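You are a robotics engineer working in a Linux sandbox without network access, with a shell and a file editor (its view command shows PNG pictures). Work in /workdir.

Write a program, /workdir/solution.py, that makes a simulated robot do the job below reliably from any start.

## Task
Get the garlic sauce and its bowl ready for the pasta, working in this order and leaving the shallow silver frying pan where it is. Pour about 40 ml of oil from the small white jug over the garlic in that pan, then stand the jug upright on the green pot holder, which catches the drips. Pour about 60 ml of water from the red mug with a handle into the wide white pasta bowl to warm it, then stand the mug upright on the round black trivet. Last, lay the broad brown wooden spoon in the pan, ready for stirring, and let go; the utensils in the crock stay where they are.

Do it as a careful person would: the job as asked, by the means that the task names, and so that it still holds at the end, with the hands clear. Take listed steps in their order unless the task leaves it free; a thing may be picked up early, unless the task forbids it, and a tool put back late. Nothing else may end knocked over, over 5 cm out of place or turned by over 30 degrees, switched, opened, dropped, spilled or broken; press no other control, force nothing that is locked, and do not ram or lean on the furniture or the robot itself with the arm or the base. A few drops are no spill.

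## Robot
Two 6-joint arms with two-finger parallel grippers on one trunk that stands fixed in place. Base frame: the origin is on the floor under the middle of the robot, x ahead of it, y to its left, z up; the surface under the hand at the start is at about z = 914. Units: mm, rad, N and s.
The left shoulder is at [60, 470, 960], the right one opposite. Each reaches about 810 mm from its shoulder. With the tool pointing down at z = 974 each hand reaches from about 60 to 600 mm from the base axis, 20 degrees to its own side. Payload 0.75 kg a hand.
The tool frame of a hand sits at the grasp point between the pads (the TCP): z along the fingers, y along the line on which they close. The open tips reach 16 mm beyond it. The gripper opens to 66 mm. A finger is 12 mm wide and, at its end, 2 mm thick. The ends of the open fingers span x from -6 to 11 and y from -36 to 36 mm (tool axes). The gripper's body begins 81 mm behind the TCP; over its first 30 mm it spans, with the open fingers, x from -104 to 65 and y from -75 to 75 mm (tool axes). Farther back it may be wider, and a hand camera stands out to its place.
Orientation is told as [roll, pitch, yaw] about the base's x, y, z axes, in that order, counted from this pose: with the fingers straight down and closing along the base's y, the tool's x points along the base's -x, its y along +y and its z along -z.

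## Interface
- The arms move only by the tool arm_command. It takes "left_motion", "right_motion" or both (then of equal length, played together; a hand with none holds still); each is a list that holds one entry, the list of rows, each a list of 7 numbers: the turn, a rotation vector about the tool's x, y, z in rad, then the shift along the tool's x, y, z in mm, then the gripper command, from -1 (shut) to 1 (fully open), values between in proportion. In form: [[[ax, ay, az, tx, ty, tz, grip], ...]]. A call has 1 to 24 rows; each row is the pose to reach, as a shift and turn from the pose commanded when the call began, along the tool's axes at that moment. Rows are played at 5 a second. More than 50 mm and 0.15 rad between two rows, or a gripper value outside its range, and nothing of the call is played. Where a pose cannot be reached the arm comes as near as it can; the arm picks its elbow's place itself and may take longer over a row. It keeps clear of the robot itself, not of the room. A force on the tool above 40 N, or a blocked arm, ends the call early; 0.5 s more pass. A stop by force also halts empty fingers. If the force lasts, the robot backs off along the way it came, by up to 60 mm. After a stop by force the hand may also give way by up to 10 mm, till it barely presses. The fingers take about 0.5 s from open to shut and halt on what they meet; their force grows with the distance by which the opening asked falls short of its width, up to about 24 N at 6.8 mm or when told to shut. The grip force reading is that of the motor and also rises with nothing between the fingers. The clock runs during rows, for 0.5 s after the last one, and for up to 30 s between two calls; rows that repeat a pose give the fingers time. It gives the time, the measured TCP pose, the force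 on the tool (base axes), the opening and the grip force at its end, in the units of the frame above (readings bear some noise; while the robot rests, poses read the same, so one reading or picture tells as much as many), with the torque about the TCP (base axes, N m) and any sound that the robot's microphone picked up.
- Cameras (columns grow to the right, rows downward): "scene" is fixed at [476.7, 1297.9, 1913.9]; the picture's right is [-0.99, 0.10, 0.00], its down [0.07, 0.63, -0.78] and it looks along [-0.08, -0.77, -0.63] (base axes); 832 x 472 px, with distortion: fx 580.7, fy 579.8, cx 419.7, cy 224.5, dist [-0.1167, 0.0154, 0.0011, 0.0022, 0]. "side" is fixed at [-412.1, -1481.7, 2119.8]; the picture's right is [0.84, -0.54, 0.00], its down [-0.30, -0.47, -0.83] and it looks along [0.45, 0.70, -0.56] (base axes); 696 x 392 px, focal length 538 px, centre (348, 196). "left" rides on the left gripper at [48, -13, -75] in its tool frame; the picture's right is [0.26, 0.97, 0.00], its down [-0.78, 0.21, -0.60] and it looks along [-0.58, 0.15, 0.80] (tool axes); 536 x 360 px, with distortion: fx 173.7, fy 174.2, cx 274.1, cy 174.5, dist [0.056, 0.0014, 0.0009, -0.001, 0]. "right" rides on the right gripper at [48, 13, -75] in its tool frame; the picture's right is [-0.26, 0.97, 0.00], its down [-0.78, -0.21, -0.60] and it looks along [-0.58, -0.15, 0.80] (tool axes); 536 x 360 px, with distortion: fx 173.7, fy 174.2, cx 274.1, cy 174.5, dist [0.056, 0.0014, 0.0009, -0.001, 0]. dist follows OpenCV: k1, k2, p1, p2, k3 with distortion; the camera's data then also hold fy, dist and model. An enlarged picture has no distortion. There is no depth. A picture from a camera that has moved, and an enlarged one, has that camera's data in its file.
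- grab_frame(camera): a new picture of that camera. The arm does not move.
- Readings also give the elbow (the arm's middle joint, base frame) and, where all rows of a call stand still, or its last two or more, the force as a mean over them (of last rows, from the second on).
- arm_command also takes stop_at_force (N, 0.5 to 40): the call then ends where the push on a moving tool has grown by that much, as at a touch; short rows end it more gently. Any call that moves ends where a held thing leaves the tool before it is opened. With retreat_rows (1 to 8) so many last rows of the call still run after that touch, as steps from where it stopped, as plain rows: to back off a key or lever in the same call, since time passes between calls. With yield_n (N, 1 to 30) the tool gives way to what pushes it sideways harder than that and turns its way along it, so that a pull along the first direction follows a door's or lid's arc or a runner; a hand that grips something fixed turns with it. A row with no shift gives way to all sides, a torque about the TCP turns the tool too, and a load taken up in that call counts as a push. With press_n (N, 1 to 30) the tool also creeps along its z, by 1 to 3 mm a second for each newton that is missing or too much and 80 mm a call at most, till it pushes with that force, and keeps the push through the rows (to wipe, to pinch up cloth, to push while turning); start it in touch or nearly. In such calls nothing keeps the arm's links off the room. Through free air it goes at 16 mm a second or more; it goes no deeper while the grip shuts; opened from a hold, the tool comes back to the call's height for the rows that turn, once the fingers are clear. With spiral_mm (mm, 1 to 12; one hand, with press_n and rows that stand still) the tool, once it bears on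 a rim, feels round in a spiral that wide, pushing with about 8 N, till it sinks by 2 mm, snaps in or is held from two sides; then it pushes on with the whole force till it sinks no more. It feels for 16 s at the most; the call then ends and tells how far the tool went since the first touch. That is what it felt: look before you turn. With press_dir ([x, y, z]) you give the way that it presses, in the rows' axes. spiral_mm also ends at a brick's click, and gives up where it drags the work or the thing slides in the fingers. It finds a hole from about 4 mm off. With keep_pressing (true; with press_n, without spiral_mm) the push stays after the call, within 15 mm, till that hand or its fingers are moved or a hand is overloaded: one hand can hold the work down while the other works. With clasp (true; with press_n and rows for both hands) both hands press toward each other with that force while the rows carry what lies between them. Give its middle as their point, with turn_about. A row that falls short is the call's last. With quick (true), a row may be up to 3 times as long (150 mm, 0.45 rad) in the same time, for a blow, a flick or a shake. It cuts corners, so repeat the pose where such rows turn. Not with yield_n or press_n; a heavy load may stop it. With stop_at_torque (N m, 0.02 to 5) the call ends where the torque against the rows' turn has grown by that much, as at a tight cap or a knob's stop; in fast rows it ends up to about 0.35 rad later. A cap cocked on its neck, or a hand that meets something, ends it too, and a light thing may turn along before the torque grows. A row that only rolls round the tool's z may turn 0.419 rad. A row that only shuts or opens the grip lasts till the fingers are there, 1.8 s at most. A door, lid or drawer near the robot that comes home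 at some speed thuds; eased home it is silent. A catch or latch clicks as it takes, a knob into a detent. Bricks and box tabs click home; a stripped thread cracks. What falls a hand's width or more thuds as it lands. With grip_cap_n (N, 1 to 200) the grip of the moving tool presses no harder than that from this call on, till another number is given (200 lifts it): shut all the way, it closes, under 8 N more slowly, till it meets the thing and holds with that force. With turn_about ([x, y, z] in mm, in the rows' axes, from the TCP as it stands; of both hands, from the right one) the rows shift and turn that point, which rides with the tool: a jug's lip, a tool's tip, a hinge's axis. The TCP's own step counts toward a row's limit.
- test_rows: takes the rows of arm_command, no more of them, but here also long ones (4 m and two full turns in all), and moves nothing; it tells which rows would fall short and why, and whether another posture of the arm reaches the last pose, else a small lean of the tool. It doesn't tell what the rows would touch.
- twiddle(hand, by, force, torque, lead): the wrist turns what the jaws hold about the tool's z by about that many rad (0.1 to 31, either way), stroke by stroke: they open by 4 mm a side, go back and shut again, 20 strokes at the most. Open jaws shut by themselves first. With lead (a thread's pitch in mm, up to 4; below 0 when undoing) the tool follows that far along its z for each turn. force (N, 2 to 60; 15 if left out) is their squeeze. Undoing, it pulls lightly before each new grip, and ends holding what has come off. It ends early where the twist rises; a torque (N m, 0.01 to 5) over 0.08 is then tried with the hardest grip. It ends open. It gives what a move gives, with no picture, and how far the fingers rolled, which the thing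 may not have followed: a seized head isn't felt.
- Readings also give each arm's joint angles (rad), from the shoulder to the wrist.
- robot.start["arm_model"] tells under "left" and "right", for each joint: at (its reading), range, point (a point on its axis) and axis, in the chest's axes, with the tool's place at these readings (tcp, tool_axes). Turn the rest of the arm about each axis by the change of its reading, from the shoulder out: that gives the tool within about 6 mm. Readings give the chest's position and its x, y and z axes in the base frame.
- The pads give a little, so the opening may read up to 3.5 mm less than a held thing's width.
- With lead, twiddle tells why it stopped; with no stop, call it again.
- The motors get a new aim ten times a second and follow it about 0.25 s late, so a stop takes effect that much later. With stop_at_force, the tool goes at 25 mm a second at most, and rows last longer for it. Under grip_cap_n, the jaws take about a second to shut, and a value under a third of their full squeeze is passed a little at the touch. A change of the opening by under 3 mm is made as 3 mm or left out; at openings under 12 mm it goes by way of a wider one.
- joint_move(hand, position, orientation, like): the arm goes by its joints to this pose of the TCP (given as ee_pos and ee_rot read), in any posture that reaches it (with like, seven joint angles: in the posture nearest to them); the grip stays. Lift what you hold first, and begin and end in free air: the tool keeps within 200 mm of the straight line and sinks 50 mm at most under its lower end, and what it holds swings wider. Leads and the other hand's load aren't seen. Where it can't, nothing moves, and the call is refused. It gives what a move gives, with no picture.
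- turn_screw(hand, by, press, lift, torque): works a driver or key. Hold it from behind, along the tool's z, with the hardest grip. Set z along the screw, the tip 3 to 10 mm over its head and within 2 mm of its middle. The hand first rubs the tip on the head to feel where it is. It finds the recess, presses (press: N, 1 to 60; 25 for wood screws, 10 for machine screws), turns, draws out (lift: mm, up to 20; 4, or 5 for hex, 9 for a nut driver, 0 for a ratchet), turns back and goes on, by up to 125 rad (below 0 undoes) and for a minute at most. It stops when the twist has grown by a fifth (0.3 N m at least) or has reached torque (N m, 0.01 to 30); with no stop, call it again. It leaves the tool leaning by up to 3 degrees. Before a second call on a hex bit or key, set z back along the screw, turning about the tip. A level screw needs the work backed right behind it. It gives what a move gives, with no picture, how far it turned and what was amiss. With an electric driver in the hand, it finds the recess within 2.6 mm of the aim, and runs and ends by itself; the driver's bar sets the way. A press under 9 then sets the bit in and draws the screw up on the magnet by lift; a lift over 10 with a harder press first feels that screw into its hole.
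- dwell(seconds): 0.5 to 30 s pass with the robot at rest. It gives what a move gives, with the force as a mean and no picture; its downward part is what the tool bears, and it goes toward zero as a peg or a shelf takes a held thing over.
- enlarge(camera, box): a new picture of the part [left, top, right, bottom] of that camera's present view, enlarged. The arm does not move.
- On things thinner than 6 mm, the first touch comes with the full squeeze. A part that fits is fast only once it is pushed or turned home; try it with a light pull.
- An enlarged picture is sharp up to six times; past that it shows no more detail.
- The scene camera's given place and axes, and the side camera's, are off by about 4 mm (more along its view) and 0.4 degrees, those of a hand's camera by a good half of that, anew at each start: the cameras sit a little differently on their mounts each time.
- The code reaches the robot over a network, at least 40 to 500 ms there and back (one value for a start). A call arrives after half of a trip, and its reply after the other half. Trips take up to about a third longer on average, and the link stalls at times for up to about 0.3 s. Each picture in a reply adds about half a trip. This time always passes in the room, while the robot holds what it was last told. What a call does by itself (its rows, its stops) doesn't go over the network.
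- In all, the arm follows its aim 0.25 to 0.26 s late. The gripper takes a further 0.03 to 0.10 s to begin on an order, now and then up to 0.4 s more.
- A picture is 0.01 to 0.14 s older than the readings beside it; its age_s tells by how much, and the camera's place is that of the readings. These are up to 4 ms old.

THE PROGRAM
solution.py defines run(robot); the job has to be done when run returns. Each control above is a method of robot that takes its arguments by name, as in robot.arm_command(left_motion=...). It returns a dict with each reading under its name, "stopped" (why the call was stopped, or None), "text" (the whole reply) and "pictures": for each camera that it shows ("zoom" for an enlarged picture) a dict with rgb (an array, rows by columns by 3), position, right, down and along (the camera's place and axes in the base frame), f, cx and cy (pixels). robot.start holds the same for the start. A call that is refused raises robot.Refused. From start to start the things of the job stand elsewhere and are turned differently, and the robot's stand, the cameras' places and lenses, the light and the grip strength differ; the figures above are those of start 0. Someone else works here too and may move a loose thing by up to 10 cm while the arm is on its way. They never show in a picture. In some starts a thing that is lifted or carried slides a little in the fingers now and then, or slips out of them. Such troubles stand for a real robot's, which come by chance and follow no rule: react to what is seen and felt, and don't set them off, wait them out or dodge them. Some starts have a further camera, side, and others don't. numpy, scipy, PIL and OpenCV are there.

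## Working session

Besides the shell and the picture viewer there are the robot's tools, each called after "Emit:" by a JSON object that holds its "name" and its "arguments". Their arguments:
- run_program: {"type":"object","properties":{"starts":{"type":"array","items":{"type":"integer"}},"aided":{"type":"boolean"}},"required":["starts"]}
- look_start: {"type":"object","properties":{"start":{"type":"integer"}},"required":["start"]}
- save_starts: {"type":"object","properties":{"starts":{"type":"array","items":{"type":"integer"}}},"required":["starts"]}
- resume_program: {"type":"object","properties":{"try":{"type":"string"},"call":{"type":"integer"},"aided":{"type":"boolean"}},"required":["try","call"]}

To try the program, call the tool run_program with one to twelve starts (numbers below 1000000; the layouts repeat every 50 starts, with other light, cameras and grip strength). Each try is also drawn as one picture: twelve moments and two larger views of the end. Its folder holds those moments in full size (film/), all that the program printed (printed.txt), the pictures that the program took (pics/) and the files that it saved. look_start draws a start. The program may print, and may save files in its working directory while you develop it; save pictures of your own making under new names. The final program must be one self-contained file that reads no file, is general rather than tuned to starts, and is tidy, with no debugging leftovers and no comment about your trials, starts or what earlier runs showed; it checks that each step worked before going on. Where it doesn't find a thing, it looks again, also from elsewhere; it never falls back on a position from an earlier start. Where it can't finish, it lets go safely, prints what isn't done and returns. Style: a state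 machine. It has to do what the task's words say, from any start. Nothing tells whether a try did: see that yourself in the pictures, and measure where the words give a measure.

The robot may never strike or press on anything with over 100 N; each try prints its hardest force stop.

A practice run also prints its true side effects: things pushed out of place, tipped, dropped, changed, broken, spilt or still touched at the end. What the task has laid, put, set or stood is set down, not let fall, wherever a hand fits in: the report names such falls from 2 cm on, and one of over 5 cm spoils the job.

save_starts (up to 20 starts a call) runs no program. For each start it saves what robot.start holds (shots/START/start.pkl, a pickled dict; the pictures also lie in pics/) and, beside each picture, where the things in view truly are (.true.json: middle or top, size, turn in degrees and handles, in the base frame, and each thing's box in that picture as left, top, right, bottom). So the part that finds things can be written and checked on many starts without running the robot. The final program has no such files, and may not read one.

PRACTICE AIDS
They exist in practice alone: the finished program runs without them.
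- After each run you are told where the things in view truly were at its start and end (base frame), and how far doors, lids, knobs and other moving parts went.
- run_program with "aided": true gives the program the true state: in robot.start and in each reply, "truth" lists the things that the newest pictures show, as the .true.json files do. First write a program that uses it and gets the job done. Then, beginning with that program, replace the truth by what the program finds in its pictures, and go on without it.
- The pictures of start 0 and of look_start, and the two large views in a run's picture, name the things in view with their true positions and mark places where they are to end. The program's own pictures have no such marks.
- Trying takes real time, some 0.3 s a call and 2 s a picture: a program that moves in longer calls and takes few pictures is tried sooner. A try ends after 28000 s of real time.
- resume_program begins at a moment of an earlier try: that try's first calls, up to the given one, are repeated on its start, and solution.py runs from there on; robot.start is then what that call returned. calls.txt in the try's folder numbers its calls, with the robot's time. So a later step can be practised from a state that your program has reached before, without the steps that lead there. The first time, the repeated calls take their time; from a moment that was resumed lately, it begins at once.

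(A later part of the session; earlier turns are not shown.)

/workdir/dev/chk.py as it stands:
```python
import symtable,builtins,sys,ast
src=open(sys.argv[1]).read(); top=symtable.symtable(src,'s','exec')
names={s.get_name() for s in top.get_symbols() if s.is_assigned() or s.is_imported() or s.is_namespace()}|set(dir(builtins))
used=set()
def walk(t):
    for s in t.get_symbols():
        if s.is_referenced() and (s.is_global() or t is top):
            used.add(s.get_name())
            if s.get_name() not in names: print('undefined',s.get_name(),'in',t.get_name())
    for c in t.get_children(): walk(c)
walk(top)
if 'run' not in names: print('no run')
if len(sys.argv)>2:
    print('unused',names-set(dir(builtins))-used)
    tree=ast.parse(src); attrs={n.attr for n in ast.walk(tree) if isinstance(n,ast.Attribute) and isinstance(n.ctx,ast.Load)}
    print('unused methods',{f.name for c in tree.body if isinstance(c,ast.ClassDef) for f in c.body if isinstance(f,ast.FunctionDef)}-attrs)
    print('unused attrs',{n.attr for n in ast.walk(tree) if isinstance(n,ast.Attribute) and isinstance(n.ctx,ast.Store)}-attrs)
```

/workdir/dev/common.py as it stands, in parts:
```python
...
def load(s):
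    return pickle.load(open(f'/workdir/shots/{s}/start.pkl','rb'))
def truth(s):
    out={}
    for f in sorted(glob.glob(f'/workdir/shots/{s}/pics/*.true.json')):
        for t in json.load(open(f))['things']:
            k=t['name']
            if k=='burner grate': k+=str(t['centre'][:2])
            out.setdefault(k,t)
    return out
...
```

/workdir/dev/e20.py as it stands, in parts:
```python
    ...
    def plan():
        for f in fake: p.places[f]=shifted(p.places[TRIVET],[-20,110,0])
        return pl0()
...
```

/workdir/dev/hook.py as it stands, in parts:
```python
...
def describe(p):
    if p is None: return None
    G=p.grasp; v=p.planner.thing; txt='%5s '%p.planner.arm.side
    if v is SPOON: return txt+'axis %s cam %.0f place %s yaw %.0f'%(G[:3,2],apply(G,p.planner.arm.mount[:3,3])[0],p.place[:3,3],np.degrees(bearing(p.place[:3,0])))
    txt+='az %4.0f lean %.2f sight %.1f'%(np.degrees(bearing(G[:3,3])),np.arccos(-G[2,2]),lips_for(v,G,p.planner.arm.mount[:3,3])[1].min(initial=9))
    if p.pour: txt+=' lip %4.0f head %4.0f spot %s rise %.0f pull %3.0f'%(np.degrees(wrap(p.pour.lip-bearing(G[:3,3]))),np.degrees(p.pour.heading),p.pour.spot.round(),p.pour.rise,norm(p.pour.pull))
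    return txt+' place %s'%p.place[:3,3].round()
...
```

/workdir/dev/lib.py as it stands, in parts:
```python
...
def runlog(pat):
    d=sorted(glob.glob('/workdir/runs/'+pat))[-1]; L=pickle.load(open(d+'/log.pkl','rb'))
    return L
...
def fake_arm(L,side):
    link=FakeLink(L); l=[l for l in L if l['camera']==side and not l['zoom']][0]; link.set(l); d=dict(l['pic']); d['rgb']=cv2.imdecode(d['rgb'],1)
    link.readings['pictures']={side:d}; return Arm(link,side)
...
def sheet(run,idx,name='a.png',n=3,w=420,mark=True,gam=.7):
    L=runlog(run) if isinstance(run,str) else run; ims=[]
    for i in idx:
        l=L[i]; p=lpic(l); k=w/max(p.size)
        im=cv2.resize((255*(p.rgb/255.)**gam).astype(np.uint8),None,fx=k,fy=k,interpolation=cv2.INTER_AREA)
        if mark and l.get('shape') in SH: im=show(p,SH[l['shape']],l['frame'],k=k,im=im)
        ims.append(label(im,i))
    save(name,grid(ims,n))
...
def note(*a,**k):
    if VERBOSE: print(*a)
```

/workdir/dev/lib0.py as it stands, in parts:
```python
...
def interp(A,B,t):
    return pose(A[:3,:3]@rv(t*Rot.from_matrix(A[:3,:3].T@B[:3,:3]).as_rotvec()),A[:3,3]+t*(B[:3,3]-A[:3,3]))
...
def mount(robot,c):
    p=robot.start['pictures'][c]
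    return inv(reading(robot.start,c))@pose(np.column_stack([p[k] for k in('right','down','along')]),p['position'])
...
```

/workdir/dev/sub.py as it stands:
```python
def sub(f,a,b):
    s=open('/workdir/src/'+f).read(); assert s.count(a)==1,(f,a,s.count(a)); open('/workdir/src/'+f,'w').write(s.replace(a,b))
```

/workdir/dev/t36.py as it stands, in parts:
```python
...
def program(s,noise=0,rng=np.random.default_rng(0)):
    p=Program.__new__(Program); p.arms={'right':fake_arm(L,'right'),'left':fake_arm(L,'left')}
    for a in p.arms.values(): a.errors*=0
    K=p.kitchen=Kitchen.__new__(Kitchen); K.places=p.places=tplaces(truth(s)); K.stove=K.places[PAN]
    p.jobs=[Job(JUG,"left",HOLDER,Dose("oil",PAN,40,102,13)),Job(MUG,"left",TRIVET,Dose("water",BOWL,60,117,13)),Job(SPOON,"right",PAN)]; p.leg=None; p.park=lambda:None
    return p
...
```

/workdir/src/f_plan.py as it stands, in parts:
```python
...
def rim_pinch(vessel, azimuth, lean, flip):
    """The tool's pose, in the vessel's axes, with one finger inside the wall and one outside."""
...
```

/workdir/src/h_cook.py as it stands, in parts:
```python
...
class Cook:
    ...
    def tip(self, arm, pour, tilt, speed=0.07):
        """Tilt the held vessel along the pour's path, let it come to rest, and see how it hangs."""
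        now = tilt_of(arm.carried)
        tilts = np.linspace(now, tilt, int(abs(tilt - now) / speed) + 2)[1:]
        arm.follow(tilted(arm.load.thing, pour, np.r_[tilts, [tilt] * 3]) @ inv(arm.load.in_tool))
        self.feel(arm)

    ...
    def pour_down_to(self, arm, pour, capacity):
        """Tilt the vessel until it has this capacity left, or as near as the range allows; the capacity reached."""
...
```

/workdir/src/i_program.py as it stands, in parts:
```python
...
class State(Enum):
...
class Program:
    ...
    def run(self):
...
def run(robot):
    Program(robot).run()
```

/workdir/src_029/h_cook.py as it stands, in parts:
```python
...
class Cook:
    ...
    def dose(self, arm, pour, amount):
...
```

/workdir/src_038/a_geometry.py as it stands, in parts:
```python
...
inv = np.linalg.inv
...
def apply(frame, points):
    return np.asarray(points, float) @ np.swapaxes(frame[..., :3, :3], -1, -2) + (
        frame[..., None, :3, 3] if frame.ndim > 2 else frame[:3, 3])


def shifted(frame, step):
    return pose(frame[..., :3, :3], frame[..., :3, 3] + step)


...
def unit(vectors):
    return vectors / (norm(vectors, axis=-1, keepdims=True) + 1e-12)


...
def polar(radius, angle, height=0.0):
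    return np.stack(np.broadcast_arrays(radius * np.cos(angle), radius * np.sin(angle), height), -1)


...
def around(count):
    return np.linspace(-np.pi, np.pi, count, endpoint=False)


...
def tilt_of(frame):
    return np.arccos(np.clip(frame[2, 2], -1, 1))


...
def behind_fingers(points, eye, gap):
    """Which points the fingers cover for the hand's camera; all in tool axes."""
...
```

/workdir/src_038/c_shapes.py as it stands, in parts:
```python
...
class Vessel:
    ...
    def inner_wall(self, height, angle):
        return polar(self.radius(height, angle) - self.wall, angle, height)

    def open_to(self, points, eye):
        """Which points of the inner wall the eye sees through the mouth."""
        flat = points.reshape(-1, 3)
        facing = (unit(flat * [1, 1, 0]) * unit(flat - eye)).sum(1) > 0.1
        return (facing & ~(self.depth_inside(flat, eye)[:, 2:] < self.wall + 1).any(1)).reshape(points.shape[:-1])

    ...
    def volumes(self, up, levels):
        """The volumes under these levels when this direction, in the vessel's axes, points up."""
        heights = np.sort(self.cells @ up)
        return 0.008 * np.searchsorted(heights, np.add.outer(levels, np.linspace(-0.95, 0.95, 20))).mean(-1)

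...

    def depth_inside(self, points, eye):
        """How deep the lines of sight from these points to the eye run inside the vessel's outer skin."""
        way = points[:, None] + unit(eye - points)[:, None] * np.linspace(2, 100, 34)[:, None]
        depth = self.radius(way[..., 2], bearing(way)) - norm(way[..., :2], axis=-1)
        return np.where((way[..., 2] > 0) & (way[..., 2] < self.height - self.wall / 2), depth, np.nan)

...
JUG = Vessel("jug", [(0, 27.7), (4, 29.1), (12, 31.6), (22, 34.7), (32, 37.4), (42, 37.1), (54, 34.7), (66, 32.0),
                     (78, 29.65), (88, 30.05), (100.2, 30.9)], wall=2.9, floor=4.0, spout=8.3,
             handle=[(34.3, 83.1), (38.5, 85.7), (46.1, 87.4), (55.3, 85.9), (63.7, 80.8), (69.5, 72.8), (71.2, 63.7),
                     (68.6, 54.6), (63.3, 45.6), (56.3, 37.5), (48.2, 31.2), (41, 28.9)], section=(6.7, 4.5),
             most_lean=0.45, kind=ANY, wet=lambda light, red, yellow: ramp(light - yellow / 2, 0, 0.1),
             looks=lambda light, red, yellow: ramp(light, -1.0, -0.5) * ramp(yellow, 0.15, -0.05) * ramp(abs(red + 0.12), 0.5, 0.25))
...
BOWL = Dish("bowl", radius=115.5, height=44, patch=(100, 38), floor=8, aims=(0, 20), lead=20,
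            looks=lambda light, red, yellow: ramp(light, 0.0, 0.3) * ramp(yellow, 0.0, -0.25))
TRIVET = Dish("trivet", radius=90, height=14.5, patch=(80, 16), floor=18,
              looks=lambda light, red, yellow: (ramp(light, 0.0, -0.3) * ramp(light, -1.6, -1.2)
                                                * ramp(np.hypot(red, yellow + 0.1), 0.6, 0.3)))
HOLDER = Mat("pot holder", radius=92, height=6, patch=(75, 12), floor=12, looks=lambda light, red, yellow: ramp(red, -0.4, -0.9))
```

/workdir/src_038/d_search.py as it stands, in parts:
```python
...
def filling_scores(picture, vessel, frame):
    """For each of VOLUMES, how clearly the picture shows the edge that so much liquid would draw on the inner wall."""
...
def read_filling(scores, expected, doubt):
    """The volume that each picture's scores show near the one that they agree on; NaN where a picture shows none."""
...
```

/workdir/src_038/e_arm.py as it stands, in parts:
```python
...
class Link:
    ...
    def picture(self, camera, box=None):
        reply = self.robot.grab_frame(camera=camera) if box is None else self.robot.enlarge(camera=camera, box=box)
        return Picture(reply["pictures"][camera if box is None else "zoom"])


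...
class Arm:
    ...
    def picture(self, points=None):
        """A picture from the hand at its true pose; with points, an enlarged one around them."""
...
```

```bash
cd /workdir && cat dev/hook.py dev/e20.py dev/lib.py dev/mk.sh dev/nn.sh dev/gz.py dev/t36.py dev/t49.py; ls runs | tail -30
```

```text
# ---- development hook
import pickle as _pk, time as _time
np.set_printoptions(precision=2,suppress=True,linewidth=170)
LOG=[]; STATE={'tag':'','truth':None,'arms':{}}
_pic0=Link.picture; _move0=Link.move
def _pic(self,camera,box=None):
    reply = self.robot.grab_frame(camera=camera) if box is None else self.robot.enlarge(camera=camera, box=box)
    d=dict(reply["pictures"][camera if box is None else "zoom"]); p=Picture(d)
    d['rgb']=cv2.imencode('.png',d['rgb'])[1]
    LOG.append(dict(tag=STATE['tag'],camera=camera,zoom=box is not None,pic=d,truth=reply.get('truth'),read={k:v for k,v in self.readings.items() if k not in('pictures','truth','text')},errors={s:a.errors.copy() for s,a in STATE['arms'].items()},mount={s:a.mount for s,a in STATE['arms'].items()}))
    p.index=len(LOG)-1
    return p
Link.picture=_pic
_init0=Arm.__init__
def _init(self,link,side): _init0(self,link,side); STATE['arms'][side]=self
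Arm.__init__=_init
def dump(): _pk.dump(LOG,open('log.pkl','wb'))
def truth_of(link): 
    return {t['name']:t for t in link.robot.dwell(seconds=.5)['truth']}
def axis_of(t,off):
    a=np.radians(t['yaw']); return pose(spin(Z,a),[*(np.array(t['centre'][:2])-off*np.array([np.cos(a),np.sin(a)])),t['foot_top_z'][0]])

NOTES=[]
_NF=open('notes.txt','w',buffering=1)
def note(*a,picture=None,shape=None,frame=None,**kw):
    print('%3d %4.0f'%(len(MOVES),_time.process_time()),*[np.round(x,3) if isinstance(x,float) else x for x in a],'' if picture is None else '#%d'%picture.index,file=_NF)
    if picture is not None: LOG[picture.index].update(pose=picture.pose.copy(),shape=getattr(shape,'name',None),frame=frame,note=a[0],**kw)
MOVES=[]
def _move(self,control,**arguments):
    r=_move0(self,control,**arguments)
    MOVES.append(dict(control=control,args=arguments,tag=STATE['tag'],npic=len(LOG),read={k:v for k,v in self.readings.items() if k not in('pictures','truth','text')},truth=self.readings.get('truth'),load={s:a.load and (a.load[0].name,a.load[1]) for s,a in STATE['arms'].items()},before={s:a.command for s,a in STATE['arms'].items()}))
    return r
Link.move=_move
def dump(): _pk.dump(LOG,open('log.pkl','wb')); _pk.dump(MOVES,open('moves.pkl','wb'))
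def describe(p):
    if p is None: return None
    G=p.grasp; v=p.planner.thing; txt='%5s '%p.planner.arm.side
    if v is SPOON: return txt+'axis %s cam %.0f place %s yaw %.0f'%(G[:3,2],apply(G,p.planner.arm.mount[:3,3])[0],p.place[:3,3],np.degrees(bearing(p.place[:3,0])))
    txt+='az %4.0f lean %.2f sight %.1f'%(np.degrees(bearing(G[:3,3])),np.arccos(-G[2,2]),lips_for(v,G,p.planner.arm.mount[:3,3])[1].min(initial=9))
    if p.pour: txt+=' lip %4.0f head %4.0f spot %s rise %.0f pull %3.0f'%(np.degrees(wrap(p.pour.lip-bearing(G[:3,3]))),np.degrees(p.pour.heading),p.pour.spot.round(),p.pour.rise,norm(p.pour.pull))
    return txt+' place %s'%p.place[:3,3].round()
run2=run
def run(robot):
    try: run2(robot)
    except Exception:
        import traceback; traceback.print_exc(limit=-2,file=__import__('sys').stdout)
    dump()
def run2(robot):
    p=Program(robot); p.jobs=p.jobs[:2]; K=p.kitchen
    fake=[copy(BOWL),copy(BOWL)]
    for j,f in zip(p.jobs,fake): f.name='phantom'; j.dose.target=f
    b0=K.blocks; K.blocks=lambda *a: b0(*a,*fake)
    p.has_moved=lambda d: False
    pl0=p.plan
    def plan():
        for f in fake: p.places[f]=shifted(p.places[TRIVET],[-20,110,0])
        return pl0()
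    p.plan=plan; p.run()
    print([(j.dose.liquid,j.dose.full,round(j.dose.poured,1),j.dose.rounds) for j in p.jobs])
import sys,glob,pickle,time
sys.path.insert(0,'/workdir/dev')
for _f in sorted(glob.glob('/workdir/src/[a-y]_*.py')): exec(compile(open(_f).read(),_f,'exec'))
from common import *
np.set_printoptions(precision=2,suppress=True,linewidth=170)
def axis_of(t,off):
    a=np.radians(t['yaw']); return pose(spin(Z,a),[*(np.array(t['centre'][:2])-off*np.array([np.cos(a),np.sin(a)])),t['foot_top_z'][0]])
def tpose(T,v): return axis_of(T['milk jug'],17) if v is JUG else axis_of(T['mug'],19)
def dots(pic,P,col=(0,255,255),k=1,im=None,gam=.7):
    if im is None: im=cv2.resize((255*(pic.rgb/255.)**gam).astype(np.uint8),None,fx=k,fy=k,interpolation=cv2.INTER_CUBIC)
    for u in pic.project(P):
        if np.abs(u).max()<5000: cv2.circle(im,tuple(np.round(((u+.5)*k-.5)*8).astype(int)),7,col,-1,cv2.LINE_AA,3)
    return im
def show(pic,shape,T,**kw): return dots(pic,visible_outline(pic,shape,T).points,**kw)
def runlog(pat):
    d=sorted(glob.glob('/workdir/runs/'+pat))[-1]; L=pickle.load(open(d+'/log.pkl','rb'))
    return L
def pic_of(l):
    d=dict(l['pic']); d['rgb']=cv2.imdecode(d['rgb'],1); return Picture(d)
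def logtruth(L):
    T={}
    for l in L:
        for t in l['truth'] or []: T.setdefault(t['name'],t)
    return T
S10=[52,55,56,59,60,71,73,74,80,83]
class FakeLink:
    def __init__(s,L): s.L=L; s.cur=None
    def set(s,l): s.cur=l; s.readings=dict(l['read'])
    def picture(s,camera,box=None): return pic_of(s.cur)
def fake_arm(L,side):
    link=FakeLink(L); l=[l for l in L if l['camera']==side and not l['zoom']][0]; link.set(l); d=dict(l['pic']); d['rgb']=cv2.imdecode(d['rgb'],1)
    link.readings['pictures']={side:d}; return Arm(link,side)
def tplaces(T):
    def at(n,yaw=0,d=(0,0,0)): return pose(spin(Z,yaw),[*T[n]['centre'][:2],914])@pose(position=d)
    return {JUG:tpose(T,JUG),MUG:tpose(T,MUG),PAN:at('frying pan',0,(48,89,0)),BOWL:at('pasta bowl'),TRIVET:at('trivet'),HOLDER:at('pot holder',np.radians(T['pot holder']['yaw']),(0,-11,0))}
SH={s.name:s for s in (JUG,MUG,PAN,BOWL,TRIVET,HOLDER,SPOON)}
def lpic(l):
    p=pic_of(l)
    if 'pose' in l:
        p.pose=l['pose']
        if l['camera'] in SHOULDER:
            c=l['camera']; mount=l['mount'][c]; r=l['read']; rp=pose(Rotation.from_euler("xyz",r[c+'_ee_rot']).as_matrix()@DOWN,r[c+'_ee_pos'])
            tool=p.pose@inv(pic_of(l).pose)@rp; p.tool=tool
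            p.hidden=lambda q: behind_fingers(apply(inv(tool),q),mount[:3,3],r[c+'_finger_gap'])
    return p
def sheet(run,idx,name='a.png',n=3,w=420,mark=True,gam=.7):
    L=runlog(run) if isinstance(run,str) else run; ims=[]
    for i in idx:
        l=L[i]; p=lpic(l); k=w/max(p.size)
        im=cv2.resize((255*(p.rgb/255.)**gam).astype(np.uint8),None,fx=k,fy=k,interpolation=cv2.INTER_AREA)
        if mark and l.get('shape') in SH: im=show(p,SH[l['shape']],l['frame'],k=k,im=im)
        ims.append(label(im,i))
    save(name,grid(ims,n))
exec('def describe'+open('/workdir/dev/hook.py').read().split('def describe')[1].split('run2=run')[0])
VERBOSE=[]
def note(*a,**k):
    if VERBOSE: print(*a)
#!/bin/sh
cd /workdir; cat src/[a-y]_*.py dev/hook.py dev/$1 > solution.py; python3 dev/chk.py solution.py
#!/bin/sh
# condensed notes of a run
for d in /workdir/runs/$1*; do echo "== $d"; grep -v -e ' dish ' -e 'examine [jm]' -e 'plan .* inf None' -e ' gauge ' -e ' lie ' -e 'moved?' -e fingertips $d/notes.txt | cut -c1-4,10-${2:-150} | awk '/^ *[0-9]+ (miss|lower)/{m=$0;next} /look [a-z]+ support/{l=$0;if(!t)print;next} /STATE TAKE/{t=1;next} /STATE (PLAN|APPROACH|SURVEY|CALIB|CARRY|PLACE|POUR|GAUGE)/{next} {if(m&&!/look/){if(t)print l; print m};m="";t=0;print}' ; done
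from lib import *
def level_pts(v,frame,vol):
    wall=v.inner_wall(np.arange(v.floor+2,v.height-4,0.2)[:,None],around(60)); up=frame[2,:3]
    V=v.volumes(up,(wall@up).ravel()).reshape(wall.shape[:2]); k=abs(V-vol).argmin(0); ok=abs(V-vol).min(0)<1
    return wall[k,np.arange(60)][ok]
def gsheet(run,idx,vols,n=3,w=440,gam=.6):
    L=runlog(run) if isinstance(run,str) else run; ims=[]
    for i,vol in zip(idx,vols):
        l=L[i]; p=lpic(l); v=SH[l['shape']]; k=w/max(p.size); F=l['frame']
        im=cv2.resize((255*(p.rgb/max(np.percentile(p.rgb,99),1)).clip(0,1)**gam).astype(np.uint8),None,fx=k,fy=k,interpolation=cv2.INTER_AREA)
        im=dots(p,visible_outline(p,v,F).points[::2],k=k,im=im)
        if np.isfinite(vol):
            q=level_pts(v,F,vol); q=q[v.open_to(q,apply(inv(F),p.eye))]; im=dots(p,apply(F,q),(255,0,255),k=k,im=im)
        ims.append(label(im,'%d %s'%(i,vol)))
    save('a.png',grid(ims,n))
if __name__=='__main__': gsheet(sys.argv[1],eval(sys.argv[2]),eval(sys.argv[3]))
from lib import *
L=runlog('033_start3')
def program(s,noise=0,rng=np.random.default_rng(0)):
    p=Program.__new__(Program); p.arms={'right':fake_arm(L,'right'),'left':fake_arm(L,'left')}
    for a in p.arms.values(): a.errors*=0
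    K=p.kitchen=Kitchen.__new__(Kitchen); K.places=p.places=tplaces(truth(s)); K.stove=K.places[PAN]
    p.jobs=[Job(JUG,"left",HOLDER,Dose("oil",PAN,40,102,13)),Job(MUG,"left",TRIVET,Dose("water",BOWL,60,117,13)),Job(SPOON,"right",PAN)]; p.leg=None; p.park=lambda:None
    return p
if __name__=='__main__':
  rng=np.random.default_rng(0); seen=Counter()
  for s in range(40):
    d=tuple(np.array(truth(s)['frying pan']['centre'][:2],int)-[429,-192]); seen[d]+=1
    if seen[d]>2: continue
    p=program(s); P=p.places; P[JUG]=shifted(P[HOLDER],12*Z); P[MUG]=shifted(P[TRIVET],18*Z); n=rng.normal(size=2)*6
    P[SPOON]=pose(spin(Y,-np.radians(21))@spin(Z,np.pi/2),[588+d[0]+n[0],-494+d[1]+n[1],943]); p.job=p.jobs[2]; t=time.time()
    try: p.plan(); g=p.leg.grasp; print(s,*d,n.round(),'care',p.leg.planner.care,describe(p.leg),'roll %.2f'%p.leg.place[2,1],'%.1fs'%(time.time()-t))
    except Trouble as e: print(s,*d,e)
from lib import *
v=JUG; lip=np.radians(-153)
def held(t,h):
    up=polar(-np.sin(t),lip,np.cos(t)); return v.volumes(up,v.inner_wall(h,lip)@up)
print('tilt cap',[50,55,60,65,70,75,80,85])
for t in np.arange(.6,1.5,.1): print('%.1f %4.0f'%(t,v.capacity(lip,t)),np.array([held(t,h) for h in (50,55,60,65,70,75,80,85)]).round())
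L=runlog('039*'); l=L[30]; p=lpic(l); F=l['frame']; eye=apply(inv(F),p.eye); print(eye)
for h in range(30,96,8):
    a=lip+np.linspace(-1,1,5); q=v.inner_wall(h+0*a,a); n=unit(np.cross(v.inner_wall(h+1+0*a,a)-q,v.inner_wall(h+0*a,a+.01)-q))
    print(h,np.degrees(np.arcsin((n*unit(eye-q)).sum(1))).round(),v.open_to(q,eye)&p.shows(apply(F,q)))
024_start14
024_start9
025_start9
026_start9
027_start9
028_start14
028_start9
029_start1
029_start13
029_start21
029_start8
030_start3
031_start3
032_start3
033_start103
033_start3
033_start53
034_start103
034_start3
034_start53
035_start103
035_start153
036_start8
037_start3
038_start0
038_start3
038_start8
039_start3
040_start5
040_start9
```

```bash
cd /workdir && cp -r src src_040 && cat > dev/t50.py <<'E'
from lib import *
L=runlog('033_start3'); eye=fake_arm(L,'left').mount[:3,3]; print(eye)
def tilt_for(v,lip,vol,h):
    ts=np.linspace(0,1.5,61); V=[v.volumes(up,v.inner_wall(h,lip)@up) for up in polar(-np.sin(ts),lip,np.cos(ts))]
    return np.interp(-vol,-np.array(V),ts)
def curve(v,lip,t,h):
    up=polar(-np.sin(t),lip,np.cos(t)); a=lip+np.linspace(-1.5,1.5,21); hs=np.arange(8,v.height-3,.5)
    W=v.inner_wall(hs[:,None],a); d=abs(W@up-v.inner_wall(h,lip)@up); k=d.argmin(0); ok=d.min(0)<.5
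    return hs[k],a,ok
v=JUG
for lip in (np.pi,np.pi-.5):
    print([ (h,[round(tilt_for(v,lip,V,h),2) for V in (100,60)],curve(v,lip,tilt_for(v,lip,100,h),h)[0][10::2]) for h in (60,70,80)])
for flip in (0,1):
  for lean in (-.3,-.15,0,.15,.3):
    row=''
    for az in np.radians([-60,-30,30,60]):
        g=rim_pinch(v,az,lean,flip); lip=np.pi+np.clip(az,-.5,.5); e=apply(g,eye); row+=' | '
        for h in (70,80):
            hs,a,ok=curve(v,lip,tilt_for(v,lip,100,h),h); q=v.inner_wall(hs,a)
            n=unit(np.cross(v.inner_wall(hs+1,a)-q,v.inner_wall(hs,a+.01)-q)); s=(n*unit(e-q)).sum(1)
            vis=v.open_to(q,e)&~behind_fingers(apply(inv(g),q),eye,5)&ok
            if abs(az)>.6: row+=''.join(str(int(min(9,x*10))) if w else '.' for x,w in zip(s,vis))+' '
    print(flip,'%5.2f'%lean,row)
E
cd dev && export OMP_NUM_THREADS=1 && python3 t50.py; cd ..; dev/nn.sh 040 170 | grep -e plan -e DOSE -e == | head -30
```

```text
[ 47.16 -11.35 -74.9 ]
[(60, [np.float64(0.66), np.float64(0.91)], array([60. , 59. , 56.5, 52. , 46. , 38.5])), (70, [np.float64(0.88), np.float64(1.1)], array([70. , 69. , 65. , 59. , 50.5, 39. ])), (80, [np.float64(1.03), np.float64(1.22)], array([80. , 78. , 73. , 65.5, 54.5, 39.5]))]
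[(60, [np.float64(0.66), np.float64(0.91)], array([60. , 59. , 56.5, 52. , 46. , 38.5])), (70, [np.float64(0.88), np.float64(1.1)], array([70. , 69. , 65. , 59. , 50.5, 39. ])), (80, [np.float64(1.03), np.float64(1.22)], array([80. , 78. , 73. , 65.5, 54.5, 39.5]))]
0 -0.30  | .......22111......... .......4444431.......  |  |  | ..............22211.. ..............32211.. 
0 -0.15  | ......32211.......... .......4443320.......  |  |  | .............33211... ..............3221... 
0  0.00  | ......3221........... .......443321........  |  |  | ..............321.... ..............321.... 
0  0.15  | ....44322............ ......344322.........  |  |  | .............332..... ..............32..... 
0  0.30  | 65554433............. 65555444432..........  |  |  | ............43....... .............53...... 
1 -0.30  | ........334.......... ......235............  |  |  | ..............2334456 ...........1222234446 
1 -0.15  | .......22............ ......13.............  |  |  | ..............2233345 ...........1222233445 
1  0.00  | .......1............. ......1..............  |  |  | ..............122.... ..........122222..... 
1  0.15  | .......1............. ......13.............  |  |  | ..............11..... .........2222211..... 
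1  0.30  | .......1............. .....012.............  |  |  | ..............11..... .......02233321...... 
== /workdir/runs/040_start5
 17 plan 1 0 4.239  left az  -54 lean 0.45 sight 2.2 lip -145 head -120 spot [579. 422. 978.] rise 20 pull  70 place [394. 327. 926.] 
 28 plan 1 0 3.871  left az  -55 lean 0.43 sight 2.7 lip -144 head -108 spot [583. 421. 978.] rise 20 pull  70 place [394. 327. 926.] 
 35 DOSE [121.  126.5 127.5] 0.0 13 
 43 DOSE [87. 90. 87.] 36.5 8.5 
 51 DOSE [ nan  nan 120.] 7.5 30.0 
 59 DOSE [85.5 82.  81.5] 44.5 25.5 
 60 plan 1 0 0.0  left az  -61 lean 0.23 sight 3.1 place [394. 327. 926.] 
 73 plan 1 0 1.924  left az  -94 lean 0.45 sight 0.0 lip -166 head   72 spot [595. 459. 978.] rise 20 pull   0 place [609. 330. 932.] 
 90 plan 1 0 1.385  left az  -94 lean 0.42 sight 0.0 lip -166 head   72 spot [595. 459. 978.] rise 20 pull   0 place [609. 330. 932.] 
 95 DOSE [112. 111.  nan] 0.0 13 
103 DOSE [60.  58.5 55. ] 52.5 12.5 
111 DOSE [49.  48.5 46.5] 63.0 9.5 
112 plan 1 0 0.227  left az  -96 lean 0.37 sight 0.0 place [609. 330. 932.] 
== /workdir/runs/040_start9
 17 plan 1 0 3.661  left az   51 lean 0.45 sight 1.5 lip  158 head -180 spot [519. 489. 978.] rise 50 pull  70 place [333. 387. 926.] 
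 25 plan 1 0 3.474  left az   46 lean 0.29 sight 2.4 lip  162 head  120 spot [529. 506. 978.] rise 20 pull  70 place [333. 387. 926.] 
 30 DOSE [91.5 91.5 90.5] 0.0 13 
 38 DOSE [63.  57.5 55.5] 34.0 11.0 
 46 DOSE [57.5 50.  45. ] 41.5 9.5 
 47 plan 1 0 0.0  left az   49 lean 0.29 sight 1.9 place [333. 387. 926.] 
 59 plan 1 0 0.4  left az   55 lean 0.30 sight 0.0 lip -180 head  -96 spot [537. 469. 978.] rise 20 pull   0 place [559. 379. 932.] 
 69 plan 1 0 0.4  left az   58 lean 0.28 sight 0.0 lip -180 head -108 spot [533. 470. 978.] rise 20 pull   0 place [559. 379. 932.] 
 74 DOSE [124.5 122.    nan] 0.0 13 
 82 DOSE [74. 72. 70.] 50.5 14.5 
 90 DOSE [62.  59.5 58. ] 62.5 12.0 
 91 plan 1 0 0.0  left az   53 lean 0.23 sight 0.0 place [559. 379. 932.] 
```

```bash
cd /workdir/dev && export OMP_NUM_THREADS=1 && cat > t51.py <<'E'
from lib import *
L=runlog('039*')
for i,l in enumerate(L):
    if l.get('note') in('in hand','gauge') and l.get('shape')=='jug':
        t=[t for t in l['truth'] or [] if t['name']=='milk jug']
        print(i,l['note'],'%.1f'%np.degrees(tilt_of(l['frame'])),t[0] if i in(30,31) and t else (t and t[0].get('tilt')))
E
python3 t51.py; ls ../runs/039*/ ../runs/039*/film; cat lev.py | head -30
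```

```text
19 in hand 0.3 0
20 in hand 1.0 1
21 in hand 0.1 0
25 in hand 17.6 17
26 gauge 17.6 17
27 in hand 33.3 33
28 gauge 33.3 33
29 in hand 50.8 51
30 gauge 50.8 {'name': 'milk jug', 'centre': [485.0, -40.0, 1056.0], 'size': [115.0, 75.0, 100.0], 'yaw': 29.0, 'tilt': 51, 'foot_top_z': [971.0, 1140.0], 'handles': [[509.0, -19.0, 1100.0]]}
34 in hand 57.4 57
35 in hand 72.8 73
36 in hand 75.5 75
37 in hand 57.5 57
38 in hand 53.0 53
39 in hand 2.1 2
40 in hand 2.1 3
44 in hand 19.3 19
45 gauge 19.3 19
46 in hand 34.6 35
47 gauge 34.6 35
48 in hand 53.2 53
49 gauge 53.2 53
53 in hand 59.1 59
54 in hand 76.3 76
55 in hand 78.2 78
56 in hand 59.5 59
57 in hand 52.6 52
58 gauge 52.6 52
59 in hand 35.2 36
60 gauge 35.2 36
61 in hand 19.7 20
62 gauge 19.7 20
63 in hand 1.7 2
64 in hand 2.2 3
68 in hand 1.2 1
../runs/039_start3/:
calls.txt
film
film.png
log.pkl
moves.pkl
notes.txt
pics
printed.txt
solution.py

../runs/039_start3/film:
00_0s.png
01_25s.png
02_50s.png
03_76s.png
04_97s.png
05_124s.png
06_162s.png
07_200s.png
08_240s.png
09_277s.png
10_348s.png
11_412s.png
from lib import *
def volume_under(v,up,level): return 0.008*np.clip((level-v.cells@up)/2+.5,0,1).sum()
def level_scores(p,v,frame,up,sig):
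    h,a=np.meshgrid(np.arange(v.floor+2,v.height-4,.4),around(120),indexing='ij')
    P=v.inner_wall(h,a); e=apply(inv(frame),p.eye); c=P[::5]
    s=np.repeat(v.open_to(c,e)&p.shows(apply(frame,c)),5,0)[:len(P)]
    n3=np.cross(np.gradient(P,axis=0),np.gradient(P,axis=1)); t3=unit(np.cross(n3,up)); u3=unit(np.cross(t3,n3)); u3*=np.sign(u3@up)[...,None]
    P,t3,u3=P[s],t3[s],u3[s]; px=p.project(apply(frame,P))
    t=unit(p.project(apply(frame,P+.2*t3))-px); n=t[:,::-1]*[1,-1]; n*=np.sign((n*(p.project(apply(frame,P+.2*u3))-px)).sum(1))[:,None]
    def step(d): return np.mean([p.sample(p.colour,(px+k*d+j*d[:,::-1]*[1,-1]).reshape(-1,1,2))[:,0]*np.sign(k) for k in (-3,-1.5,1.5,3) for j in (-3,0,3)],0)*2
    A,B=step(n),step(t)
    st=sig(A,B)
    w=P@up; bins=np.round(w/.25).astype(int); lo=bins.min(); N=np.bincount(bins-lo); S=np.bincount(bins-lo,st)
    k=np.array([1,2,1])/4; N=np.convolve(N,k,'same'); S=np.convolve(S,k,'same')
    return (np.arange(len(N))+lo)*.25,S/(N+8),N,P,w
def anysig(A,B):
    a,b=norm(A,axis=1),norm(B,axis=1); return np.clip((a-1.5*b)/(a+.08),0,1)
def watersig(A,B):
    return anysig(A,B)*(.3+.7*ramp(A[:,1],0,.04))
def oilsig(A,B):
    return anysig(A,B)*ramp(A[:,0]-A[:,2]*.5,0,.1)
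def measure(p,v,frame,sig=None):
    up=frame[2,:3]; lv,sc,N,P,w=level_scores(p,v,frame,up,sig or (oilsig if v is JUG else watersig)); k=sc.argmax()
    other=sc[abs(lv-lv[k])>2].max(initial=0)
    return volume_under(v,up,lv[k]),sc[k],other,N[k],P[abs(w-lv[k])<.1]
```

```bash
cd /workdir/dev && export OMP_NUM_THREADS=1 && cat > t51.py <<'E'
from lib import *
for d in sys.argv[1:]:
  for dd in sorted(glob.glob('/workdir/runs/'+d+'*')):
    L=runlog(dd.split('/')[-1])
    for nm,tn in (('jug','milk jug'),('mug','mug')):
        E=[]
        for i,l in enumerate(L):
            if l.get('note') in('in hand',) and l.get('shape')==nm:
                t=[t for t in l['truth'] or [] if t['name']==tn]
                if t and t[0].get('tilt',0)>10: E.append('%d:%+.1f'%(t[0]['tilt'],np.degrees(tilt_of(l['frame']))-t[0]['tilt']))
        if E: print(dd[14:],nm,*E)
E
python3 t51.py 028 029 039 040; python3 - <<'E'
from lib import *
L=runlog('039*')
sheet(L,[30,36,49,55,58,66],n=3,w=520,mark=False)
print([(i,L[i]['camera'],L[i]['zoom']) for i in range(64,72)])
E
```

```text
028_start14 jug 17:-0.2 34:-0.9 53:+0.1 65:-0.3 34:-0.1 18:-0.5 52:-0.1 72:+1.0 34:-0.2 17:-0.1
028_start14 mug 17:+0.4 31:+0.5 51:+1.5 64:+1.5 32:+1.8 16:+0.6 49:+2.1 71:+2.1 33:+0.1 17:+0.3
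028_start9 jug 17:-0.7 34:-0.1 52:+0.4 65:+0.8 33:+0.2 17:-0.5 52:+0.0 72:+0.7 33:+0.2 17:-1.1
039_start3 jug 17:+0.6 33:+0.3 51:-0.2 57:+0.4 73:-0.2 75:+0.5 57:+0.5 53:-0.0 19:+0.3 35:-0.4 53:+0.2 59:+0.1 76:+0.3 78:+0.2 59:+0.5 52:+0.6 36:-0.8 20:-0.3
039_start3 mug 18:-1.2 35:-2.3 52:-1.9 59:-1.9 75:-1.2 76:-0.7 59:-1.9 53:-2.3 36:-2.5 20:-3.1
040_start5 jug 15:+1.5 33:+1.6 49:+2.0 55:+0.6 62:+1.0 65:+0.3 57:+2.6 49:+0.7 33:+0.7 17:+0.3 57:+1.0 62:+1.6 65:+0.6 57:+1.0 47:+5.0 29:+4.7 12:+1.8 58:+3.9 65:+3.5 68:+0.8 56:+0.9 50:+1.3 33:-0.2 16:+0.6
040_start5 mug 18:-1.3 35:-0.5 51:-0.4 58:+0.0 70:+0.1 72:+0.3 57:+0.2 51:-1.2 35:-0.7 17:-0.4 58:-0.4 72:+0.1 74:+0.3 57:+0.0 51:-0.9 35:-0.9 18:-1.6
040_start9 jug 16:+0.3 33:+0.5 50:+0.6 57:+0.4 72:-0.0 74:+0.3 58:+0.0 50:+0.9 34:+0.3 16:+1.6 56:+0.7 73:+0.7 76:+0.4 57:+1.0 50:+0.7 33:+1.1 16:+1.2
040_start9 mug 17:-0.5 34:-0.0 50:+0.2 57:+0.4 67:-0.3 70:-0.6 58:-0.2 51:-0.1 34:-0.2 18:-1.0 58:-0.3 69:+0.1 72:-0.5 58:-0.3 51:-0.2 34:+0.2 18:-0.8
[(64, 'left', False), (65, 'scene', False), (66, 'side', False), (67, 'left', False), (68, 'left', False), (69, 'left', True), (70, 'scene', False), (71, 'side', False)]
```

View /workdir/viz/a.png

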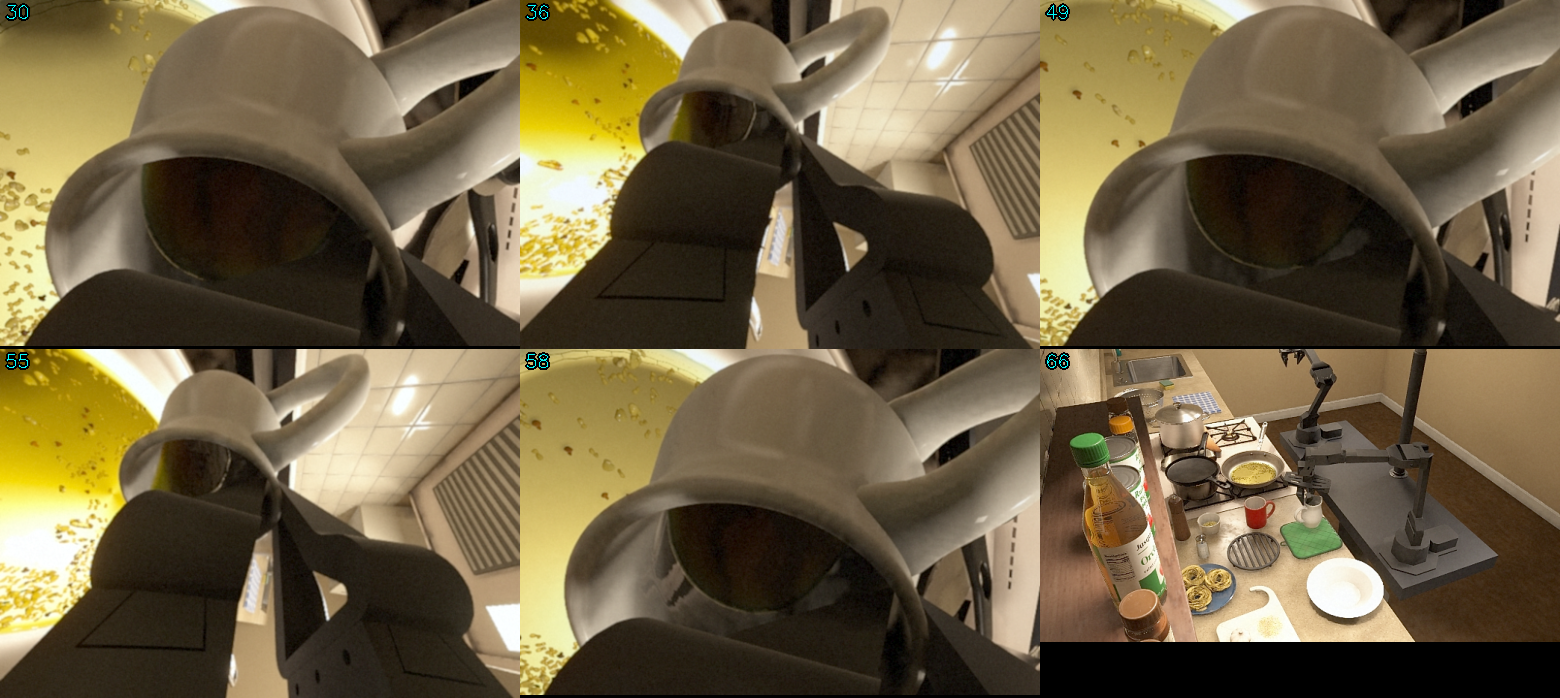

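```bash
cd /workdir/dev && export OMP_NUM_THREADS=1 && python3 - <<'E'
from sub import sub
import inspect; print(inspect.getsource(sub))
E
sed -i 's/most_lean=0.45, kind=ANY/most_lean=0.3, kind=ANY/' ../src/c_shapes.py
cat > t52.py <<'E'
from t36 import *
job=int(sys.argv[1])
for s in eval(sys.argv[2]):
    d=tuple(np.array(truth(s)['frying pan']['centre'][:2],int)-[429,-192])
    p=program(s); P=p.places; p.job=p.jobs[job]; t=time.time()
    if job: P[JUG]=shifted(P[HOLDER],12*Z)
    try: p.plan(); print(s,*d,'care',p.leg.planner.care,describe(p.leg),'%.0fs'%(time.time()-t),flush=True)
    except Trouble as e: print(s,*d,e,flush=True)
E
(python3 t52.py 0 "range(0,20)" > o52a.txt &  python3 t52.py 0 "range(20,40)" > o52b.txt; wait); cat o52a.txt o52b.txt | cut -c1-150
```

```text
def sub(f,a,b):
    s=open('/workdir/src/'+f).read(); assert s.count(a)==1,(f,a,s.count(a)); open('/workdir/src/'+f,'w').write(s.replace(a,b))

0 -50 -50 care 1  left az   53 lean 0.17 sight 3.5 lip  155 head  156 spot [392. -94. 997.] rise 50 pull 210 place [324. 277. 926.] 2s
1 -50 0 care 1  left az  -54 lean 0.31 sight 2.8 lip -155 head  168 spot [401. -63. 997.] rise 20 pull 210 place [349. 330. 926.] 2s
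2 150 -50 no way was found for the jug
3 0 0 care 1  left az   53 lean 0.17 sight 3.5 lip  155 head  156 spot [449. -64. 997.] rise 50 pull 210 place [399. 330. 926.] 2s
4 0 50 care 1  left az   53 lean 0.17 sight 3.5 lip  155 head  156 spot [477. -53. 997.] rise 50 pull 210 place [399. 380. 926.] 2s
5 0 0 care 1  left az  -68 lean 0.10 sight 4.3 lip -140 head   96 spot [437. -48. 997.] rise 20 pull 210 place [399. 330. 926.] 2s
6 0 0 care 1  left az   52 lean 0.17 sight 3.4 lip  157 head  108 spot [437. -48. 997.] rise 50 pull 210 place [399. 330. 926.] 2s
7 0 0 care 1  left az   53 lean 0.17 sight 3.5 lip  155 head  156 spot [449. -64. 997.] rise 50 pull 210 place [369. 323. 926.] 2s
8 0 50 care 1  left az  -54 lean 0.31 sight 2.8 lip -155 head -180 spot [447. -15. 997.] rise 20 pull 210 place [401. 384. 926.] 1s
9 -50 50 care 1  left az   51 lean 0.31 sight 2.7 lip  157 head  120 spot [427. -53. 997.] rise 50 pull 210 place [349. 380. 926.] 1s
10 -50 0 care 1  left az   53 lean 0.17 sight 3.5 lip  155 head  156 spot [414. -82. 997.] rise 50 pull 210 place [354. 306. 926.] 3s
11 0 50 care 1  left az   51 lean 0.31 sight 2.7 lip  157 head  120 spot [461. -33. 997.] rise 50 pull 210 place [399. 380. 926.] 2s
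12 50 50 care 1  left az  -52 lean 0.17 sight 3.9 lip -147 head  168 spot [482.  -2. 997.] rise 20 pull 210 place [449. 380. 926.] 2s
13 0 50 care 1  left az   51 lean 0.31 sight 2.7 lip  157 head  120 spot [461. -33. 997.] rise 50 pull 210 place [383. 390. 926.] 1s
14 0 0 care 1  left az   53 lean 0.17 sight 3.5 lip  155 head  156 spot [449. -64. 997.] rise 50 pull 210 place [399. 330. 926.] 2s
15 0 0 care 1  left az   53 lean 0.17 sight 3.5 lip  155 head  156 spot [449. -64. 997.] rise 50 pull 210 place [399. 330. 926.] 2s
16 -50 -50 care 1  left az  -51 lean 0.31 sight 5.6 lip -148 head  132 spot [392. -94. 997.] rise 50 pull 210 place [349. 280. 926.] 4s
17 -50 0 care 1  left az  -54 lean 0.31 sight 2.8 lip -155 head  168 spot [401. -63. 997.] rise 20 pull 210 place [349. 330. 926.] 2s
18 0 0 care 1  left az  -68 lean 0.10 sight 4.3 lip -140 head   96 spot [437. -48. 997.] rise 20 pull 210 place [406. 361. 926.] 2s
19 0 0 care 1  left az   53 lean 0.17 sight 3.5 lip  155 head  156 spot [449. -64. 997.] rise 50 pull 210 place [399. 330. 926.] 2s
20 0 50 care 1  left az  -54 lean 0.31 sight 2.8 lip -155 head -180 spot [447. -15. 997.] rise 20 pull 210 place [399. 380. 926.] 1s
21 50 50 care 1  left az   53 lean 0.17 sight 3.5 lip  155 head  168 spot [495. -17. 997.] rise 50 pull 210 place [449. 380. 926.] 2s
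22 0 50 care 1  left az   51 lean 0.31 sight 2.7 lip  157 head  120 spot [461. -33. 997.] rise 50 pull 210 place [399. 380. 926.] 1s
23 0 0 care 1  left az   53 lean 0.17 sight 3.5 lip  155 head  156 spot [449. -64. 997.] rise 50 pull 210 place [399. 330. 926.] 2s
24 50 -150 care 0 right az   69 lean 0.31 sight 4.3 lip  140 head  144 spot [ 527. -253.  997.] rise 20 pull  70 place [392.   7. 914.] 5s
25 0 -100 care 1  left az   54 lean 0.31 sight 8.5 place [342.  -3. 914.] 6s
26 -50 -50 care 1  left az   53 lean 0.17 sight 3.5 lip  155 head  156 spot [392. -94. 997.] rise 50 pull 210 place [349. 280. 926.] 2s
27 0 0 care 1  left az   53 lean 0.17 sight 3.5 lip  155 head  156 spot [449. -64. 997.] rise 50 pull 210 place [384. 315. 926.] 2s
28 0 0 care 1  left az  -68 lean 0.10 sight 4.3 lip -140 head   96 spot [437. -48. 997.] rise 20 pull 210 place [399. 330. 926.] 2s
29 0 0 care 1  left az   51 lean 0.31 sight 2.7 lip  157 head  120 spot [437. -48. 997.] rise 50 pull 210 place [404. 355. 926.] 2s
30 100 -100 no way was found for the jug
31 -50 50 care 1  left az   51 lean 0.31 sight 2.7 lip  157 head  120 spot [427. -53. 997.] rise 50 pull 210 place [349. 380. 926.] 1s
32 0 0 care 1  left az   51 lean 0.31 sight 2.7 lip  157 head  120 spot [437. -48. 997.] rise 50 pull 210 place [399. 330. 926.] 2s
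33 -50 -50 care 1  left az   53 lean 0.17 sight 3.5 lip  155 head  156 spot [392. -94. 997.] rise 50 pull 210 place [349. 280. 926.] 2s
34 50 50 care 1  left az   53 lean 0.17 sight 3.5 lip  155 head  168 spot [495. -17. 997.] rise 50 pull 210 place [449. 380. 926.] 2s
35 -50 0 care 1  left az   51 lean 0.31 sight 2.7 lip  157 head  120 spot [401. -63. 997.] rise 50 pull 210 place [349. 330. 926.] 1s
36 0 0 care 1  left az  -68 lean 0.10 sight 4.3 lip -140 head   96 spot [437. -48. 997.] rise 20 pull 210 place [399. 330. 926.] 2s
37 0 50 care 1  left az  -54 lean 0.31 sight 2.8 lip -155 head -180 spot [447. -15. 997.] rise 20 pull 210 place [399. 380. 926.] 1s
38 0 0 care 1  left az  -68 lean 0.10 sight 4.3 lip -140 head   96 spot [437. -48. 997.] rise 20 pull 210 place [399. 330. 926.] 2s
39 50 0 care 1  left az   53 lean 0.17 sight 3.5 lip  155 head  156 spot [484. -50. 997.] rise 50 pull 210 place [449. 330. 926.] 1s
```

```bash
cd /workdir/dev && export OMP_NUM_THREADS=1 && python3 - <<'E'
from sub import sub
sub('c_shapes.py','''    def depth_inside(self''','''    def tilt_for(self, lip, volume, height):
        """The tilt toward the lip at which so much liquid reaches this height on the wall."""
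        tilts = np.linspace(0, 1.5, 31)
        volumes = [self.volumes(up, self.inner_wall(height, lip) @ up) for up in polar(-np.sin(tilts), lip, np.cos(tilts))]
        return np.interp(-volume, -np.array(volumes), tilts)

    def depth_inside(self''')
E
cat > e21.py <<'E'
def run2(robot):
    p=Program(robot); p.jobs=p.jobs[:1]; K=p.kitchen; C=p.cook; p.calibrated.add('right')
    fake=copy(BOWL); fake.name='phantom'
    b0=K.blocks; K.blocks=lambda *a: b0(*a,fake)
    p.has_moved=lambda d: False
    pl0=p.plan
    def plan():
        if p.arm.load:
            p.job.dose.target=fake; p.places[fake]=shifted(p.places[TRIVET],[-20,110,0])
        return pl0()
    def sweep(arm,pour,vol,hs):
        v=arm.load.thing
        for h in hs:
            C.tip(arm,pour,v.tilt_for(pour.lip,vol,h))
            pic=arm.picture(apply(arm.carried,v.inner_wall(np.array([[30],[100]]),around(12)).reshape(-1,3)))
            sc=filling_scores(pic,v,arm.carried); r=read_filling([sc],vol,20)[0]
            note('sweep',h,'tilt %.2f'%tilt_of(arm.carried),r,sc.max(),picture=pic,shape=v,frame=arm.carried,lip=pour.lip,h=h)
            if np.isfinite(r): vol=vol+.6*(r-vol)
        return vol
    def gauge():
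        arm,pour=p.arm,p.leg.pour
        vol=sweep(arm,pour,100,(45,55,62,68,74,79,84))
        cap=C.pour_down_to(arm,pour,vol-40-11); note('CAP',cap)
        v2=sweep(arm,pour,vol-40,(84,79,74,68,62,55,45))
        print('RES',vol,cap,v2); return State.END
    p.plan=plan; p.gauge=gauge; p.run()
E
./mk.sh e21.py
```

```text
(no output)
```

Emit:
{"name": "run_program", "arguments": {"starts": [3], "aided": true}}

```text
start 3: the program ran to its end; ended at 118 s after 87 calls; force stops 0; side effects: milk jug tipped; spilled 43 ml or g; milk jug is still touched; something was spilt; picture: runs/041_start3/film.png
truly, at the start (base frame, mm): milk jug middle [357.0, 157.0, 964.0], turned -165.0 degrees; frying pan middle [429.0, -192.0, 978.0], turned -118.0 degrees; pot holder middle [410.0, 330.0, 920.0], turned -90.0 degrees; mug middle [535.0, 180.0, 961.0], turned -178.0 degrees; pasta bowl middle [408.0, 608.0, 936.0], turned -95.0 degrees; trivet middle [610.0, 330.0, 923.0], turned -90.0 degrees; wooden spoon middle [588.0, -494.0, 943.0], turned -90.0 degrees; burner grate middle [472.0, -538.0, 922.0], turned -90.0 degrees; front right burner knob middle [303.0, -519.0, 838.0], turned to 0.0 degrees (shut 0.0, open 165.0); back right burner knob middle [303.0, -619.0, 838.0], turned to 0.0 degrees (shut 0.0, open 165.0); oven knob middle [303.0, -317.0, 838.0], turned to 0.0 degrees (shut 0.0, open 265.0); stock pot lid middle [699.0, -538.0, 1094.0], turned 0.0 degrees; back left burner knob middle [303.0, -15.0, 838.0], turned to 0.0 degrees (shut 0.0, open 165.0); stock pot middle [699.0, -538.0, 1003.0], turned 0.0 degrees
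truly, at the end (base frame, mm): milk jug middle [610.0, 464.0, 1044.0], turned 2.0 degrees; frying pan middle [429.0, -192.0, 978.0], turned -118.0 degrees; pot holder middle [410.0, 330.0, 920.0], turned -90.0 degrees; mug middle [535.0, 180.0, 961.0], turned -178.0 degrees; pasta bowl middle [408.0, 608.0, 936.0], turned -95.0 degrees; trivet middle [610.0, 330.0, 923.0], turned -90.0 degrees; wooden spoon middle [588.0, -494.0, 943.0], turned -90.0 degrees; fettuccine nest middle [753.0, 425.0, 937.0], turned 10.0 degrees; blue plate middle [800.0, 425.0, 922.0], turned -90.0 degrees; garlic bulb middle [745.0, 650.0, 952.0], turned -90.0 degrees; fettuccine nest middle [823.0, 466.0, 937.0], turned -40.0 degrees; fettuccine nest middle [823.0, 384.0, 937.0], turned -90.0 degrees; chopping board middle [697.0, 660.0, 920.0], turned -87.0 degrees; salt shaker middle [770.0, 275.0, 958.0], turned -90.0 degrees; lemon middle [710.0, 760.0, 954.0], turned -60.0 degrees; garlic dish middle [720.0, 150.0, 937.0], turned -90.0 degrees
truly, parts that move: front right burner knob turns from 0 (shut) to 165 (open) degrees: 0 at the start, 0 to 0 on the way, 0 at the end; back right burner knob turns from 0 (shut) to 165 (open) degrees: 0 at the start, 0 to 0 on the way, 0 at the end; oven knob turns from 0 (shut) to 265 (open) degrees: 0 at the start, 0 to 0 on the way, 0 at the end; back left burner knob turns from 0 (shut) to 165 (open) degrees: 0 at the start, 0 to 0 on the way, 0 at the end; front left burner knob turns from 0 (shut) to 165 (open) degrees: 0 at the start, 0 to 0 on the way, 0 at the end
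RES 84.7146688 33.7146688 46.23048291336192
Not done: 0 of 40 ml of oil are in the phantom.
Not done: the jug is not known to rest on the pot holder.
```

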